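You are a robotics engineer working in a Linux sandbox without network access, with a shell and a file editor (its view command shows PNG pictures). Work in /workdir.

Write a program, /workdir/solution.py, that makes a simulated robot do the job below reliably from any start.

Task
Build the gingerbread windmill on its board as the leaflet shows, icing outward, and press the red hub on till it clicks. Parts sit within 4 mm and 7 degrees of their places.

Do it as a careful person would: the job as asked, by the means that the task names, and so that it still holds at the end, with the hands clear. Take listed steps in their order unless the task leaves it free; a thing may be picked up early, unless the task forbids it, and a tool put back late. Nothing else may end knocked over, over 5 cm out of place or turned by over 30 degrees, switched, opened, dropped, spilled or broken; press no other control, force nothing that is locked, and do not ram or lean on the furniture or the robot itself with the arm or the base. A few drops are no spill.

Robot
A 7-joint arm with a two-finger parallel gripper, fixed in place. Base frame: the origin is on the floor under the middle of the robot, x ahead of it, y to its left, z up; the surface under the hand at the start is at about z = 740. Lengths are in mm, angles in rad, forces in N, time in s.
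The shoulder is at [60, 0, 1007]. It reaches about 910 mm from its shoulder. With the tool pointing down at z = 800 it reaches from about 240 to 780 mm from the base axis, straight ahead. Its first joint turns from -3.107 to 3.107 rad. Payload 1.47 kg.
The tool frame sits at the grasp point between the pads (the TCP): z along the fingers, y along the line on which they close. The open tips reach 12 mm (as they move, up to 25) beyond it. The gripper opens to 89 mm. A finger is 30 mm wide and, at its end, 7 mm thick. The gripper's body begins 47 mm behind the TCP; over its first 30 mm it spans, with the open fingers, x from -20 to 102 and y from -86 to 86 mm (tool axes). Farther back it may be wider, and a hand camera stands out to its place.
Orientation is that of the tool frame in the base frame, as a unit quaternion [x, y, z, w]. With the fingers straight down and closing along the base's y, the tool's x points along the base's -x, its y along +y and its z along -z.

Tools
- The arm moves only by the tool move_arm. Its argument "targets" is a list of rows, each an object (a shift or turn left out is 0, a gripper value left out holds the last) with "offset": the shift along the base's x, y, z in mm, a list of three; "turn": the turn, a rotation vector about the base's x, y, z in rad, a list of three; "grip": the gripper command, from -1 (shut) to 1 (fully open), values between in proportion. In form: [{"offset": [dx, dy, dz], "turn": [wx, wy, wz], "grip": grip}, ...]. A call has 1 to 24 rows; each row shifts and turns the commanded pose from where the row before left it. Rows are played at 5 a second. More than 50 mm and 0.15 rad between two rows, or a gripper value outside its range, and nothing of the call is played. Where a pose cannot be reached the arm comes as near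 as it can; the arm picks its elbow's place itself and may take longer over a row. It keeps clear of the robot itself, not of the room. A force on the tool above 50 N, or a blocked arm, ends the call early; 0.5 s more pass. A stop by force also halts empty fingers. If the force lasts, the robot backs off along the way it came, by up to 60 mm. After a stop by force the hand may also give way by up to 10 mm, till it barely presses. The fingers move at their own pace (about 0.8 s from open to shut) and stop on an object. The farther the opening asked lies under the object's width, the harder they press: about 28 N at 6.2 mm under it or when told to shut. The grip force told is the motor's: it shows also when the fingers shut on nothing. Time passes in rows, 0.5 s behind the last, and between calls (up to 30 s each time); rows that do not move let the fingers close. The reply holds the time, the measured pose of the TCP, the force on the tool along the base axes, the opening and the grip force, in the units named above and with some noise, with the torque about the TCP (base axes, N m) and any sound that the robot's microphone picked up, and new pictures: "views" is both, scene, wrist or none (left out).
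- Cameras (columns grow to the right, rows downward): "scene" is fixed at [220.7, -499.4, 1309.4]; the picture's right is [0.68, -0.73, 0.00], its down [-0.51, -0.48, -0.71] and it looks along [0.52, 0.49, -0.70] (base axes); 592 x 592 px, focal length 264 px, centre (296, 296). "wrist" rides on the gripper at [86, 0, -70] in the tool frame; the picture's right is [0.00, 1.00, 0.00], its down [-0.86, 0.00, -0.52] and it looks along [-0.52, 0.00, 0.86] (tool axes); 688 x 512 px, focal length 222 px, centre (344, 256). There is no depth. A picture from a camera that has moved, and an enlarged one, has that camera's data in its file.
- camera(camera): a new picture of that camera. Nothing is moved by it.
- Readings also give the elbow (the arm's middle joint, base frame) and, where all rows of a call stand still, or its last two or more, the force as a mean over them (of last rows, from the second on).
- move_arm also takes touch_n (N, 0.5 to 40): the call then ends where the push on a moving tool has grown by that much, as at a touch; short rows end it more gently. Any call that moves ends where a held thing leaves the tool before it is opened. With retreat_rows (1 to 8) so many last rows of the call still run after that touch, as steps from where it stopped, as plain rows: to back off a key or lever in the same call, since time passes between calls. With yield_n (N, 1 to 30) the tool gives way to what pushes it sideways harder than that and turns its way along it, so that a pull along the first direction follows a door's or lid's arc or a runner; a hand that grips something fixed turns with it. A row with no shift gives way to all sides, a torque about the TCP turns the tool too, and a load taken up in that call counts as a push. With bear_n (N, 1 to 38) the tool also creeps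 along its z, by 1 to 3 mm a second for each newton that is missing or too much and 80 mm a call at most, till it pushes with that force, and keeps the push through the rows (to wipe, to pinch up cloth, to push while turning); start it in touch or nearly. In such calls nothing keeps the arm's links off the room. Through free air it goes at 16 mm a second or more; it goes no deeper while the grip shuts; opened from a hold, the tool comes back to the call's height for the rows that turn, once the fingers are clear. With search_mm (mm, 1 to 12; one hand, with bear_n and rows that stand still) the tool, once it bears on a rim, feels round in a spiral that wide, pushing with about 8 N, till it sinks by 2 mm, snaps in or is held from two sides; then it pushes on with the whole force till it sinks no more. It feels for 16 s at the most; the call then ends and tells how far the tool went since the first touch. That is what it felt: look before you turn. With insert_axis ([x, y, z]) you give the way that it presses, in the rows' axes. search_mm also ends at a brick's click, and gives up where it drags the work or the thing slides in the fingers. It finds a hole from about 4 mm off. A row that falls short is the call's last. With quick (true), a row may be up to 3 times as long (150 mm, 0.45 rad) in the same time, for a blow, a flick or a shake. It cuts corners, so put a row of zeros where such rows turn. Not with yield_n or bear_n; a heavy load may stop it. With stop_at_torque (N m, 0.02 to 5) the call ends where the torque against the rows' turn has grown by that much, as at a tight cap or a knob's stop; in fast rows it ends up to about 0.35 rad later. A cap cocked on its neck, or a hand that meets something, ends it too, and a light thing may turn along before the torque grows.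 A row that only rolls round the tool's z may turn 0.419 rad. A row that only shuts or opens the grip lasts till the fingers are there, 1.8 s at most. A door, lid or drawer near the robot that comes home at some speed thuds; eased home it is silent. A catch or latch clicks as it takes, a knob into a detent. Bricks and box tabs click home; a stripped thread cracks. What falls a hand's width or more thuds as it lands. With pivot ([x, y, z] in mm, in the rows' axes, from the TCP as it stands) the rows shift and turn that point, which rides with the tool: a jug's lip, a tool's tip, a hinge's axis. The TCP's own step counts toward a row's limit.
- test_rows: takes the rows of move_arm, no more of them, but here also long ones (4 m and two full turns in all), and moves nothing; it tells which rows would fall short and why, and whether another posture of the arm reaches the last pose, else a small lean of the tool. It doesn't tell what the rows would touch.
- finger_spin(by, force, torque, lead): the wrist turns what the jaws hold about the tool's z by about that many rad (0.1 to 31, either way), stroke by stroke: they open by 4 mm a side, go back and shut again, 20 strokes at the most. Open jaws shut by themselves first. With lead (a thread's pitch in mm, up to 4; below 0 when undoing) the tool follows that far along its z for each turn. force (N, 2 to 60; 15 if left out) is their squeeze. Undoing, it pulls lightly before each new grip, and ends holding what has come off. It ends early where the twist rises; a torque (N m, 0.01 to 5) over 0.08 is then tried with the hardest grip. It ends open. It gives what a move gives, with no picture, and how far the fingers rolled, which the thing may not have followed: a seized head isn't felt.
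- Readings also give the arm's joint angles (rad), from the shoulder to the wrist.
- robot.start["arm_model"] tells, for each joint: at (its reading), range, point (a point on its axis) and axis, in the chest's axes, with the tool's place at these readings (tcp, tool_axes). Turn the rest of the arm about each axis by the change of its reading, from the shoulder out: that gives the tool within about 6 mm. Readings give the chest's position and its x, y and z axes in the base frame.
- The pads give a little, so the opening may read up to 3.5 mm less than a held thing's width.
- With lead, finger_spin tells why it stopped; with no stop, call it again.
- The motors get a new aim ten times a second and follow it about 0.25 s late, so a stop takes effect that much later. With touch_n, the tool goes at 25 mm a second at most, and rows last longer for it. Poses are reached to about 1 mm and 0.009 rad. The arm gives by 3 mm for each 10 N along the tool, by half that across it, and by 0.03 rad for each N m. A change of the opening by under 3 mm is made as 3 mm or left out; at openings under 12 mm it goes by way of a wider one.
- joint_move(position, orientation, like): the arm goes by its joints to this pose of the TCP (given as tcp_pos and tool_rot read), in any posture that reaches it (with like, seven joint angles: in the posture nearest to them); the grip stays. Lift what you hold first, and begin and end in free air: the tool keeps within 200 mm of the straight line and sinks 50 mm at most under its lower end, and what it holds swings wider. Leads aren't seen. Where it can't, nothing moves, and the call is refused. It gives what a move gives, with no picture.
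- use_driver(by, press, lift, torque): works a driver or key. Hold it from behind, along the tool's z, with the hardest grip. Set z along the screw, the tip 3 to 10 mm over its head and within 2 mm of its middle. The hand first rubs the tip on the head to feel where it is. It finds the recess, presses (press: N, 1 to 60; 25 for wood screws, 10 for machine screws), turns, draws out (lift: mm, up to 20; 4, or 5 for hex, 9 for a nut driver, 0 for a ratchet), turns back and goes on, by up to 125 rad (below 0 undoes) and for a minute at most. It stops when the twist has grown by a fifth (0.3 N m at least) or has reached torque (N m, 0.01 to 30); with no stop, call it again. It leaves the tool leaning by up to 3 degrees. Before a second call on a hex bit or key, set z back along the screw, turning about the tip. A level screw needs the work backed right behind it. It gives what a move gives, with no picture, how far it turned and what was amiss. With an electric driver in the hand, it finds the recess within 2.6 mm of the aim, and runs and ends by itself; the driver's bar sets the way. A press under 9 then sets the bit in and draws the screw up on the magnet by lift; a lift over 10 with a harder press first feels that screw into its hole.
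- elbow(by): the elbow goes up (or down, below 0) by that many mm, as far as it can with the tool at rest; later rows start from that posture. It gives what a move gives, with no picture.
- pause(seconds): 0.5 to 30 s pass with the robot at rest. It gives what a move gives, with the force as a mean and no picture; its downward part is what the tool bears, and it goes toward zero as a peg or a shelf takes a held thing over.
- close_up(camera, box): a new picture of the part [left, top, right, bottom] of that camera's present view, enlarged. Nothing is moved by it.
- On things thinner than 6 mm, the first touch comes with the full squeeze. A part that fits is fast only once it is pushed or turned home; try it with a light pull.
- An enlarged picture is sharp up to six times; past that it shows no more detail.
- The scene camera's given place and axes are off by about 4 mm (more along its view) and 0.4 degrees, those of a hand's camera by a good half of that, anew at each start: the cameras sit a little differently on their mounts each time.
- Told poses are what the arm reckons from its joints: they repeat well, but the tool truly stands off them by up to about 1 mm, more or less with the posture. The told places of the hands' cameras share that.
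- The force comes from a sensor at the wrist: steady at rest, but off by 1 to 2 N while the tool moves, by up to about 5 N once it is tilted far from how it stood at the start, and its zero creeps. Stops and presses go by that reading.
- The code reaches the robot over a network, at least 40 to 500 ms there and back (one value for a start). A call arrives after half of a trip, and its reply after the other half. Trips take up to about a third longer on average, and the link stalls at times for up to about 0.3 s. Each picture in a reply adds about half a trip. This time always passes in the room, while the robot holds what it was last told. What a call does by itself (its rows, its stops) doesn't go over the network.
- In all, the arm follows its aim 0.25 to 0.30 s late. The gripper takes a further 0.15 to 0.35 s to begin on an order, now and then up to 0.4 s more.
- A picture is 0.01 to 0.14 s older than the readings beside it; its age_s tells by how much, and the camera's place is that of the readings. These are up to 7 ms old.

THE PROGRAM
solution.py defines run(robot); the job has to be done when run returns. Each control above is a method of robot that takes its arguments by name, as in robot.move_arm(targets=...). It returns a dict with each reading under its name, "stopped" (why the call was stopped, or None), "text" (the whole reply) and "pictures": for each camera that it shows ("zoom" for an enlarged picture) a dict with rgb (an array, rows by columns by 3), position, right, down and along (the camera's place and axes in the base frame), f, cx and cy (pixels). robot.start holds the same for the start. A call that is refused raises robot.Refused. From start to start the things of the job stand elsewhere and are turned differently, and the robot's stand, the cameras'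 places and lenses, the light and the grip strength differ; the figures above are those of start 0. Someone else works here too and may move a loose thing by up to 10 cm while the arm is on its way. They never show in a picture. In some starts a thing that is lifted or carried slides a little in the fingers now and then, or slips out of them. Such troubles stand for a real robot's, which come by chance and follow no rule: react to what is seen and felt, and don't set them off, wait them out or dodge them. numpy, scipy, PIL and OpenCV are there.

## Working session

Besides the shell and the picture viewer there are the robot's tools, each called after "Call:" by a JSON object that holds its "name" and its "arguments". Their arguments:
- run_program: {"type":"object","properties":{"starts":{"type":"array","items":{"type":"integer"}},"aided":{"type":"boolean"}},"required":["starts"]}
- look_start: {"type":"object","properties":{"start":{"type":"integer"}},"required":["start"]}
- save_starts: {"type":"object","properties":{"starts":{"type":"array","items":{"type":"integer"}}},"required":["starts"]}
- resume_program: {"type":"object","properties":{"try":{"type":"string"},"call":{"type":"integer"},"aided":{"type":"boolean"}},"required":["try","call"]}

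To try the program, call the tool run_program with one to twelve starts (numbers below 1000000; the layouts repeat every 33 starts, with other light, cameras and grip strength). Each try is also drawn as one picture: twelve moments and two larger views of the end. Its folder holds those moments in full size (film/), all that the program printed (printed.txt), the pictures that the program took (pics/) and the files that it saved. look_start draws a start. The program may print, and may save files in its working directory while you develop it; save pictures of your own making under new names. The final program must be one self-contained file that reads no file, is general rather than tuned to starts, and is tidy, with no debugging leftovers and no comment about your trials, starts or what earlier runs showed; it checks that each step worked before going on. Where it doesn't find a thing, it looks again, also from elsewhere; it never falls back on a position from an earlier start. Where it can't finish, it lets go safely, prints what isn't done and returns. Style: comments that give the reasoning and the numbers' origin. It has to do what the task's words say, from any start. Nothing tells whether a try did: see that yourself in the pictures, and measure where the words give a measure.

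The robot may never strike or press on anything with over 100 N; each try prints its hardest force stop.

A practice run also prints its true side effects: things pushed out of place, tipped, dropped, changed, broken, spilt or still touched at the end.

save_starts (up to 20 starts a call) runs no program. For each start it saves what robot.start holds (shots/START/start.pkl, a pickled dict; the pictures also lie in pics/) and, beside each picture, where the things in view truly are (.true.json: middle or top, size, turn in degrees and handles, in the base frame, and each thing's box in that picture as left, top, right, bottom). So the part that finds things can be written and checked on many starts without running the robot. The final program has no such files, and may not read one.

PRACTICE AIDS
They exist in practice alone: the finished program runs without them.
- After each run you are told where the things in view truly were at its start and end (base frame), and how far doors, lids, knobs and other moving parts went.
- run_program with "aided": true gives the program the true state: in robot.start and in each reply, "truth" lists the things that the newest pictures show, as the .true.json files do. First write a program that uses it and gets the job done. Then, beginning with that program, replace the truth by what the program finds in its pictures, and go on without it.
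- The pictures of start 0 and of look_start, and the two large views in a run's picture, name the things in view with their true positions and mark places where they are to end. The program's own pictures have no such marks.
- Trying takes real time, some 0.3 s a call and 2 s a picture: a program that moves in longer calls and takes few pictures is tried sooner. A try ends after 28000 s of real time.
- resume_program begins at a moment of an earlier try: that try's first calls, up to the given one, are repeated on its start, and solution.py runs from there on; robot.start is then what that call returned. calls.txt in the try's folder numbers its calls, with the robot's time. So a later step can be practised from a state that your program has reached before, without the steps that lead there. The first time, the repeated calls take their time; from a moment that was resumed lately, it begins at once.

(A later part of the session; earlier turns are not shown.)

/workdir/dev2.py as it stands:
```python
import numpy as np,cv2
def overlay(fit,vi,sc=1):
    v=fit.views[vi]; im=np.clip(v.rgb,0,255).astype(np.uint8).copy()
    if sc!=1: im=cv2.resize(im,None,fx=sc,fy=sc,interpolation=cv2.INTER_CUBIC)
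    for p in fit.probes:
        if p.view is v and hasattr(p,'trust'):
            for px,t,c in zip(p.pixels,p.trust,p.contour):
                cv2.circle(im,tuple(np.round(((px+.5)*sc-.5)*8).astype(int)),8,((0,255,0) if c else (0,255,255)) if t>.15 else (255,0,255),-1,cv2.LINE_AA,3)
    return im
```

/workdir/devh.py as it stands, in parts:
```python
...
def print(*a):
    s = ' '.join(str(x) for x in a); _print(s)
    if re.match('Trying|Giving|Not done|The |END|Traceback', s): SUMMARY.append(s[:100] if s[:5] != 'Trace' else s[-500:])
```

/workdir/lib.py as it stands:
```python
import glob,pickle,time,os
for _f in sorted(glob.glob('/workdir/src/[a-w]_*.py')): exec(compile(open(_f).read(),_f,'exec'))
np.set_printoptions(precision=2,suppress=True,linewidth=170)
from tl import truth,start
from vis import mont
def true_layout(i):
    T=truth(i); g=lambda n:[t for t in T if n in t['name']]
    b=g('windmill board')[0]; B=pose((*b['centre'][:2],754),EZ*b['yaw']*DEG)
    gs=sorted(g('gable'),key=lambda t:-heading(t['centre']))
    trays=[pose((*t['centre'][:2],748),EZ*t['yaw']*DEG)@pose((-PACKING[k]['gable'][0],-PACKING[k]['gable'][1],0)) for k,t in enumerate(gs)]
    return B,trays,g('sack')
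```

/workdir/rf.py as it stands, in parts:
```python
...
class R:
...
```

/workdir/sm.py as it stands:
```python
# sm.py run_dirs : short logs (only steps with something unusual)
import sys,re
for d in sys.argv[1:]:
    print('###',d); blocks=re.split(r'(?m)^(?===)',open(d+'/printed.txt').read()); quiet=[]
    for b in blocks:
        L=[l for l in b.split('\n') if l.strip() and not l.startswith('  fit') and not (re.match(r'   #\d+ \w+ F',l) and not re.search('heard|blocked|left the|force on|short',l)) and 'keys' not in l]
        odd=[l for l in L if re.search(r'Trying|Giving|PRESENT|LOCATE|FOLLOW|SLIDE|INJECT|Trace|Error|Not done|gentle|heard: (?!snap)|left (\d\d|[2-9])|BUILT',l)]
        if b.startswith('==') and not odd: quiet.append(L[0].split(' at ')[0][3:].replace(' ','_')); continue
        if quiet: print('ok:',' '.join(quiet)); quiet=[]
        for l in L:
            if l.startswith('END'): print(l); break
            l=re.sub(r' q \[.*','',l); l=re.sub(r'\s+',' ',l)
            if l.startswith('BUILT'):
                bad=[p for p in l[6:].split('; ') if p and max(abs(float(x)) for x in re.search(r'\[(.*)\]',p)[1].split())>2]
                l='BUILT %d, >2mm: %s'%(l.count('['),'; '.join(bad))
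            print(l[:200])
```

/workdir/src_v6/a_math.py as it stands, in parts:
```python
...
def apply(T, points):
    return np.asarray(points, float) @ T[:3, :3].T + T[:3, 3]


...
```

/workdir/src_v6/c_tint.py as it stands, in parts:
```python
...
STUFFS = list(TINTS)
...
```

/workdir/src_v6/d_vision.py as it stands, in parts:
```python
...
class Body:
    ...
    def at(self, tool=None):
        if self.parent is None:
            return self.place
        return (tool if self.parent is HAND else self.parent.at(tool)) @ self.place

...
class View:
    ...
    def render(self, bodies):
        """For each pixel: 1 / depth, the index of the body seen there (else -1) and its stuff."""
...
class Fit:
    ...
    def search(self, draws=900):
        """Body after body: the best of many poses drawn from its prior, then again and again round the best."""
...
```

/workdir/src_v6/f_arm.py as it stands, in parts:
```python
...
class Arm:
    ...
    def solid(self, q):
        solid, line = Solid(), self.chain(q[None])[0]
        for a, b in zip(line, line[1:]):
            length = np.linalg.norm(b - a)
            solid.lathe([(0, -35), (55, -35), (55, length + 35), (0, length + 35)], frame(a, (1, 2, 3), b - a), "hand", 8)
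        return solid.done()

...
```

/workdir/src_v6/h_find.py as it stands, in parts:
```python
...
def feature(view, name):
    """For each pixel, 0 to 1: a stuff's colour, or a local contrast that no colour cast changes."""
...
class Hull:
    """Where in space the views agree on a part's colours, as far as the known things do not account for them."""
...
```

```bash
cd /workdir && python3 sm.py runs/041_start0 runs/041_start3 | cut -c1-190
```

```text
### runs/041_start0
== wall at call 36 t 66
 take wall w7 g 0.00 at [ 0. 0. 93.] depth 32 cost 0.00 tilt 0
 INJECT drop wall [471. 495. 874.]
Trying again: the wall slipped out of the fingers
 LOCATE wall near [471. 495. 874.] #51
 found at [471. 479. 799.] y [ 1. -0. -0.] z [0. 0. 1.] tray
 TRUE [473.0, 479.0, 798.0] [110.0, 7.0, 100.0] yaw -90.0 tilt 0 [748.0, 848.0] est [471. 479. 799.]
ok: wall
== left wall at call 92 t 161
 take wall w7 g 0.00 at [ 0. 0. 93.] depth 32 cost 0.00 tilt 0
 INJECT drop wall [ 625. -292. 906.]
Trying again: the wall slipped out of the fingers
 LOCATE wall near [ 625. -292. 907.] #107
 found at [ 570. -281. 787.] y [ 0.69 -0.22 0.68] z [-0.65 0.2 0.73] tray
 TRUE [571.0, -282.0, 787.0] [110.0, 7.0, 100.0] yaw -108.0 tilt 44 [748.0, 825.0] est [ 570. -281. 787.]
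ok: left_wall
== gable at call 148 t 277
 take gable w7 g 0.11 at [ 7.13 0. 142.53] depth 32 cost 0.01 tilt 15
 INJECT drop gable [501. 361. 973.]
 #161 move_arm F [0. 0.3 0. ] open 18.1 heard: thud
Trying again: the gable slipped out of the fingers
 LOCATE gable near [501. 361. 973.] #164
 found at [501. 347. 801.] y [1. 0.01 0. ] z [ 0.01 -1. 0.05] tray
 TRUE [501.0, 363.0, 823.0] [133.0, 7.0, 150.0] yaw -90.0 tilt 0 [748.0, 898.0] est [501. 347. 801.]
== gable at call 176 t 336
 take gable w7 g 0.06 at [ 0. 0. 143.] depth 32 cost 0.00 tilt 0
 INJECT drop gable [ 509. -347. 983.]
Trying again: the gable slipped out of the fingers
 LOCATE gable near [ 509. -347. 984.] #193
 found at [ 703. -109. 793.] y [ 0.83 0.06 -0.56] z [-0.39 -0.65 -0.65] None
 TRUE [704.0, -109.0, 793.0] [133.0, 7.0, 150.0] yaw 119.0 tilt 130 [708.0, 877.0] est [ 703. -109. 793.]
== gable at call 225 t 426
 take gable w7 g 0.28 at [-11.13 0. 139.28] depth 31 cost 0.36 tilt 57
 put front gable cost 0.04 tilt 30
Trying again: the gable may have slid in the fingers
 PRESENT
Trying again: the gable may have slid in the fingers
 PRESENT
 left 40.2 open 5.9
 PRESENT
 left 40.5 open 5.9
 PRESENT
 left 1.8 open 5.9
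Trying again: the gable is not seen where it was set down
 LOCATE gable near [ 546. -460. 824.] #323
 found at [ 532. -477. 810.] y [ 0.9 -0.45 0. ] z [ 0.28 0.56 -0.78] tray
 TRUE [532.0, -479.0, 810.0] [133.0, 7.0, 150.0] yaw 64.0 tilt 141 [710.0, 910.0] est [ 532. -477. 810.]
== gable at call 336 t 678
 take gable w7 g 2.23 at [70.58 0. 63.84] depth 18 cost 0.19 tilt 82
 put front gable cost 0.17 tilt 60
 left 12.7 open 5.9
 PRESENT
Giving up: the gable sits too badly in the fingers to be set down
BUILT 2, >2mm: 
END call 377 t 777.1
### runs/041_start3
== fork at call 58 t 139
 take fork w7 g 0.37 at [ 7.22 0. 65.57] depth 32 cost 0.01 tilt 15
 INJECT drop fork [140. 618. 950.]
 #70 move_arm F [ 0.3 -0.3 0. ] open 18.1 heard: thud
Trying again: the fork slipped out of the fingers
 LOCATE fork near [141. 618. 950.] #73
 found at [147. 612. 783.] y [-0.73 -0.68 0. ] z [0. 0. 1.] tray
 TRUE [146.0, 612.0, 784.0] [60.0, 7.0, 72.0] yaw -47.0 tilt 0 [748.0, 820.0] est [147. 612. 783.]
ok: fork
== right fork at call 113 t 233
 take fork w7 g 0.20 at [ 0. 0. 65.] depth 32 cost 0.00 tilt 0
 INJECT drop fork [542. 257. 950.]
 #126 move_arm F [ 0.4 0.1 -0.1] open 18.4 heard: thud
Trying again: the fork slipped out of the fingers
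 LOCATE fork near [542. 257. 949.] #129
 found at [146. 787. 772.] y [-0.7 -0.7 0.15] z [ 0.71 -0.71 -0.01] tray
 TRUE [470.0, 482.0, 790.0] [60.0, 7.0, 72.0] yaw 37.0 tilt 0 [754.0, 826.0] est [146. 787. 772.]
== right fork at call 170 t 324
Giving up: the arm has no way to bring the right fork to its place
== point at call 172 t 332
Traceback (most recent call last):
 File "solution.py", line 2555, in script
 try: job.build()
 File "solution.py", line 2294, in build
 self.carry(seats)
 File "solution.py", line 2252, in carry
 part, seat, way = self.choose(seats)
 File "solution.py", line 2433, in g
 return f(self, *a, **k)
 File "solution.py", line 1925, in choose
 seats = sorted(seats, key=lambda seat: -gap(self.seat_pose(seat), pose(self.rig.arm.shoulder))[0])
 File "solution.py", line 1925, in <lambda>
 seats = sorted(seats, key=lambda seat: -gap(self.seat_pose(seat), pose(self.rig.arm.shoulder))[0])
 File "solution.py", line 1823, in seat_pose
 real = np.vstack([apply(self.built[a].at(), contacts(seat.name, a)) for a in seat.anchors])
KeyError: 'right fork'
== fence at call 174 t 335
 take fence w7 g 0.10 at [ 0. 0. 41.95] depth 26 cost 0.02 tilt 0
 INJECT drop fence [549. 14. 845.]
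Trying again: the fence slipped out of the fingers
 LOCATE fence near [549. 14. 845.] #189
 found at [548. 14. 769.] y [-0.8 -0.6 0.05] z [0.04 0.03 1. ] tray
 TRUE [549.0, 15.0, 769.0] [66.0, 7.0, 43.0] yaw -53.0 tilt 0 [748.0, 791.0] est [548. 14. 769.]
== fence at call 201 t 379
 take fence w7 g 0.10 at [ 0. 0. 41.95] depth 26 cost 0.02 tilt 0
 INJECT drop fence [153. 534. 801.]
Trying again: the fence slipped out of the fingers
 LOCATE fence near [152. 534. 801.] #214
 found at [152. 534. 768.] y [ 0.71 0.7 -0.02] z [0.01 0.01 1. ] tray
 TRUE [152.0, 534.0, 769.0] [66.0, 7.0, 43.0] yaw -46.0 tilt 0 [748.0, 791.0] est [152. 534. 768.]
ok: fence
== right fence at call 255 t 463
 take fence w7 g 0.10 at [ 0. 0. 41.95] depth 26 cost 0.15 tilt 3
 put right fence cost 0.00 tilt 0
 left -0.0 open 6.5
 TRUE [229.0, 450.0, 775.0] [66.0, 7.0, 43.0] yaw -143.0 tilt 0 [754.0, 797.0] est [229. 450. 775.]
BUILT 3, >2mm: 
END call 285 t 508.3
```

View /workdir/runs/041_start0/film.png

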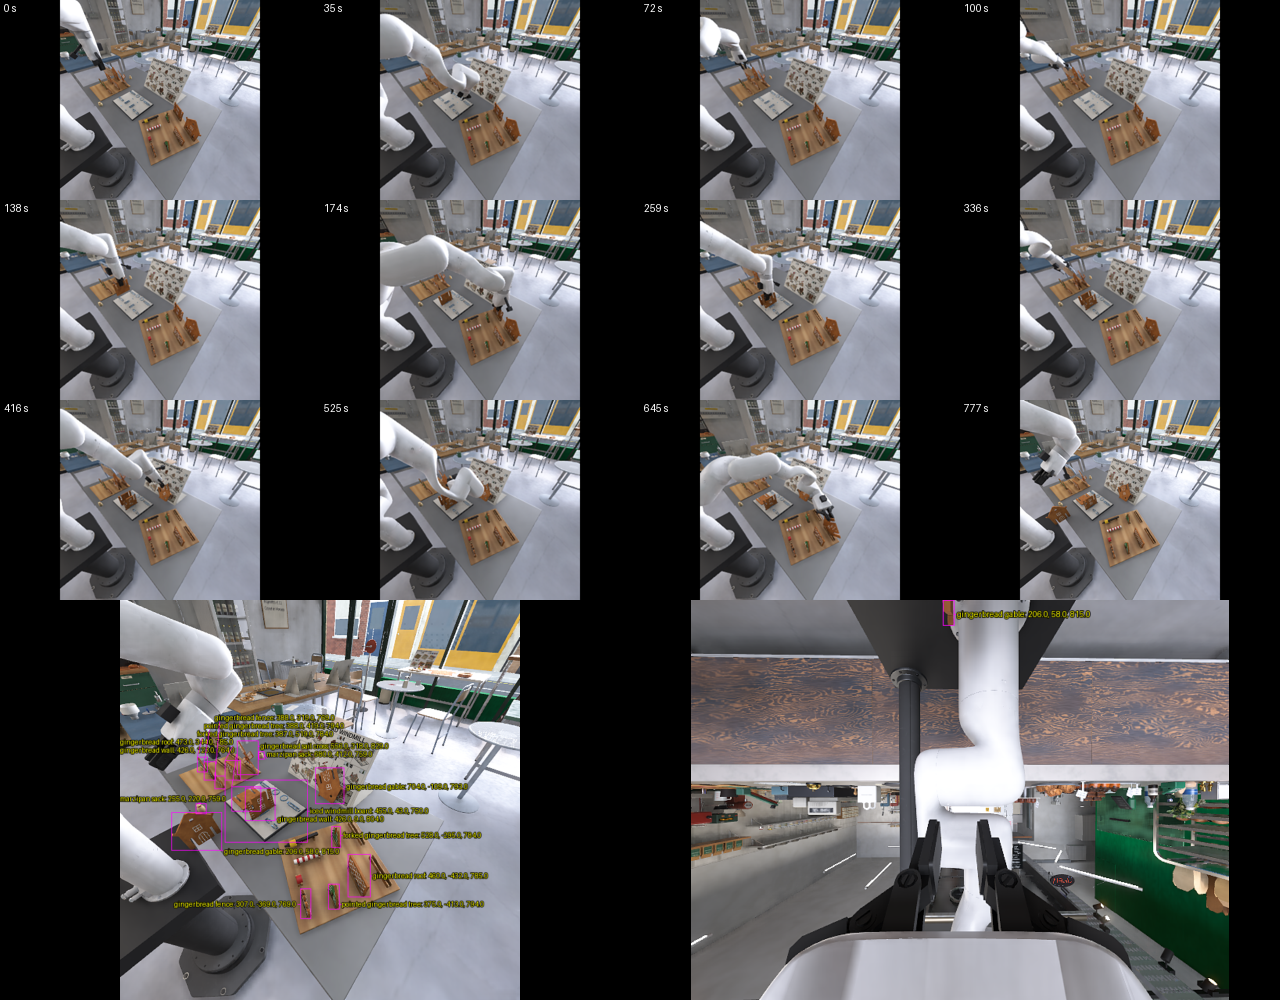

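```bash
cd /workdir && awk '/LOCATE gable near \[501/,/found at/' runs/041_start0/printed.txt | cut -c1-150; awk '/LOCATE fork near \[542/,/found at/' runs/041_start3/printed.txt | cut -c1-150; sed -n 1,22p src/h_find.py
```

```text
 LOCATE gable near [501. 361. 973.] #164
  fit96 #175 gable[2.6 -2.7 7.9 0.6 -2.4 1.2] | sup gable 0.46/1943 c0.84 0.7s
  fit103 #175 gable[0.2 -0.6 5.6 1.3 6.0 -0.1] | sup gable 0.49/2118 c0.83 0.9s
  fit104 #175 gable[-0.7 -0.0 1.5 -0.0 1.8 -0.0] | sup gable 0.49/2152 c0.83 0.8s
  fit105 #175 gable[-3.3 -0.2 9.0 -1.4 1.6 -0.2] | sup gable 0.51/1948 c0.86 0.8s
  fit106 #175 gable[0.7 0.0 0.5 0.0 -0.1 -0.0] | sup gable 0.52/1916 c0.86 0.7s
  fit108 #175 gable[1.7 0.1 2.2 -0.0 -2.7 -0.1] | sup gable 0.45/2246 c0.82 0.7s
   found at [501. 347. 801.] y [1.   0.01 0.  ] z [ 0.01 -1.    0.05] tray
 LOCATE fork near [542. 257. 949.] #129
  fit62 #140 fork[-0.7 -7.1 -3.7 5.2 2.8 -0.5] | sup fork 0.15/1132 c0.23 0.7s
  fit69 #159 fork[0.5 -2.1 2.0 6.6 3.2 -3.0] | sup fork 0.17/1152 c0.19 0.7s
  fit74 #169 fork[2.7 14.1 1.0 -1.5 12.6 -8.8] | sup fork 0.60/544 c0.44 0.5s
  fit75 #169 fork[-1.1 0.0 -1.1 0.7 -2.3 -0.5] | sup fork 0.62/548 c0.66 0.4s
   found at [146. 787. 772.] y [-0.7  -0.7   0.15] z [ 0.71 -0.71 -0.01] tray

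# ------------------------------------------------------------ finding things

def feature(view, name):
    """For each pixel, 0 to 1: a stuff's colour, or a local contrast that no colour cast changes."""
    logs = np.log(cv2.GaussianBlur(view.rgb, (0, 0), 0.7) + 6)
    light, patch = logs.mean(-1), np.ones((11, 11), np.uint8)
    if name == "bluish":
        blue = logs[..., 2] - logs[..., 0]
        return np.clip((cv2.morphologyEx(blue, cv2.MORPH_TOPHAT, patch) - 0.05) / 0.15, 0, 1) * (
            blue > np.median(blue))
    dark = np.clip((cv2.morphologyEx(light, cv2.MORPH_BLACKHAT, patch) - 0.05) / 0.3, 0, 1)
    if name == "dark":
        return dark
    if name == "print":
        paper = likeness(cv2.dilate(view.rgb, patch), STUFFS.index("paper"))
        return paper * np.minimum(8 * cv2.blur(dark, (21, 21)), 1)
    alike = likeness(cv2.GaussianBlur(view.rgb, (0, 0), 0.7), STUFFS.index(name))
    if name == "sack":      # marzipan is yellower (0.15 on this scale) than the trays' wood (0.07)
        return alike * np.clip((logs @ np.float32([-1, 2, -1]) - 0.08) / 0.05, 0, 1)
    return alike
```

```bash
cd /workdir && cat > t21.py <<'EOF'
# t21.py run fitNo : raw views of a saved fit side by side
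from rf import *
from PIL import Image
import sys
rows=[]
for a in sys.argv[1:]:
    d,n=a.split(':'); r=R('runs/%s/fit%03d.pkl'%(d,int(n)))
    ims=[cv2.resize(np.clip(v.rgb,0,255).astype(np.uint8),(int(400*v.size[0]/v.size[1]),400),interpolation=cv2.INTER_AREA) for v in r.views]
    rows.append(np.hstack(ims))
w=max(r.shape[1] for r in rows)
Image.fromarray(np.vstack([np.pad(r,((0,0),(0,w-r.shape[1]),(0,0))) for r in rows])).save('m2.png')
EOF
python3 t21.py 041_start0:96 041_start3:62 041_start3:74
```

```text
(no output)
```

View /workdir/m2.png

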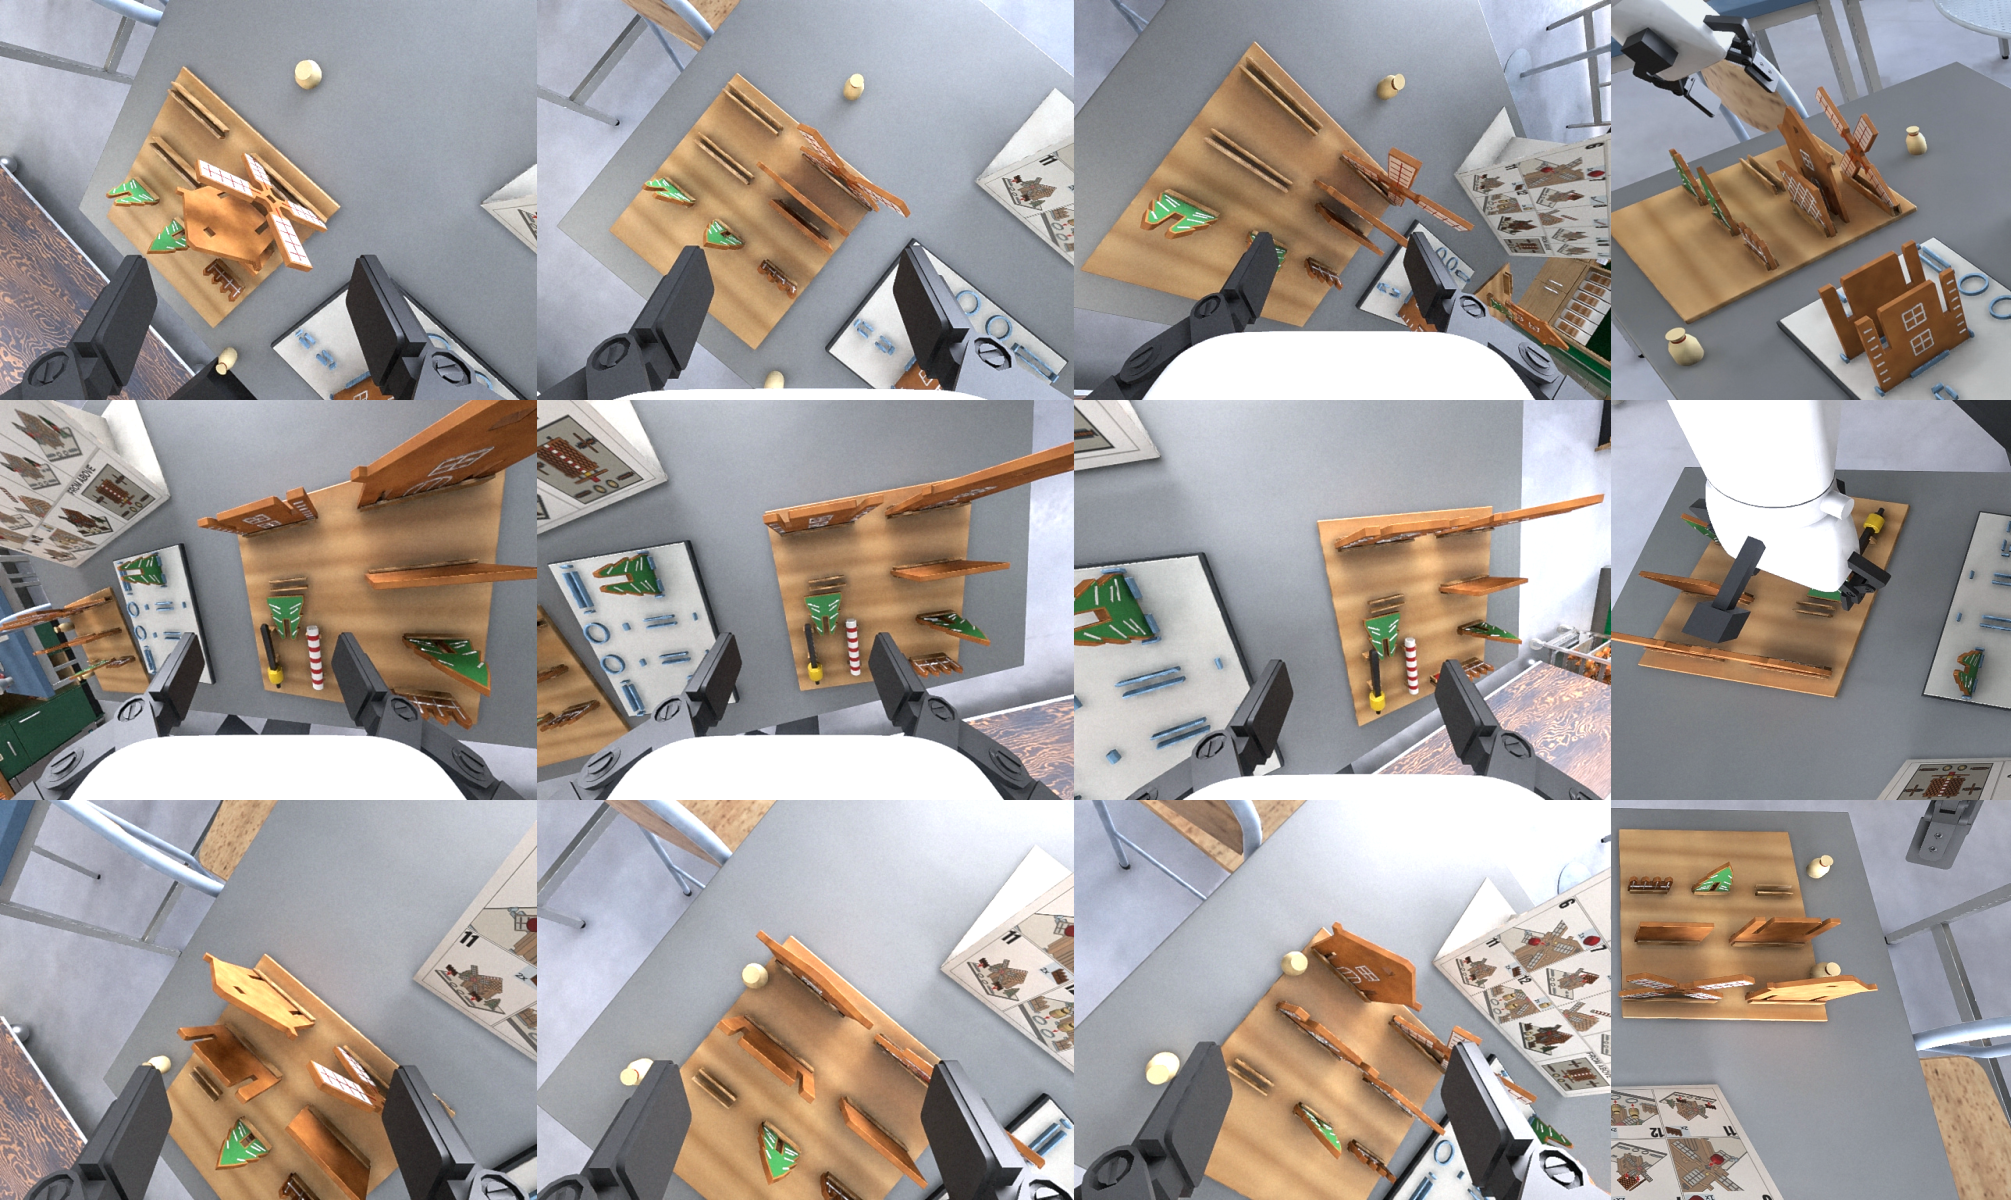

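```bash
cd /workdir && cat > t22.py <<'EOF'
from rf import *
from PIL import Image
import sys
rows=[]
for a in sys.argv[1:]:
    d,n=a.split(':'); r=R('runs/%s/fit%03d.pkl'%(d,int(n))); part=r.seen[0]
    known=lambda v:[t for t in r.things+v.robot if t is not part]
    ims=[]
    for v in r.views:
        near,_,stuffs=v.render(known(v))
        b=feature(v,'bread'); g=feature(v,'green')
        im=np.dstack([b,g,stuffs==STUFFS.index('bread')])*255
        ims.append(cv2.resize(im.astype(np.uint8),(int(400*v.size[0]/v.size[1]),400),interpolation=cv2.INTER_AREA))
    rows.append(np.hstack(ims))
    c=apply(part.at(),part.solid.middle)
    H=Hull(r.views,known,part.name,c,240,200,4)
    for T in H.search(4,9): print(a,apply(T,part.solid.middle).round(),T[:3,1],T[:3,2])
w=max(r.shape[1] for r in rows)
Image.fromarray(np.vstack([np.pad(r,((0,0),(0,w-r.shape[1]),(0,0))) for r in rows])).save('m2.png')
EOF
python3 t22.py 041_start0:96 041_start3:62
```

```text
041_start0:96 [504. 370. 818.] [1.   0.07 0.04] [-0.04  0.02  1.  ]
041_start0:96 [505. 371. 799.] [ 1.   -0.02 -0.  ] [0.02 1.   0.08]
041_start0:96 [503. 378. 799.] [1.   0.06 0.  ] [-0.06  1.    0.03]
041_start0:96 [499. 349. 798.] [-1.    0.02 -0.02] [-0.02 -1.    0.08]
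041_start3:62 [548. 214. 764.] [ 0.21 -0.91  0.36] [ 0.95  0.11 -0.28]
041_start3:62 [541. 230. 763.] [ 0.8  -0.56 -0.23] [ 0.49  0.82 -0.3 ]
041_start3:62 [540. 224. 761.] [-0.09  0.9  -0.42] [-0.93 -0.23 -0.28]
041_start3:62 [536. 225. 764.] [-0.84  0.33  0.42] [-0.46 -0.85 -0.27]
```

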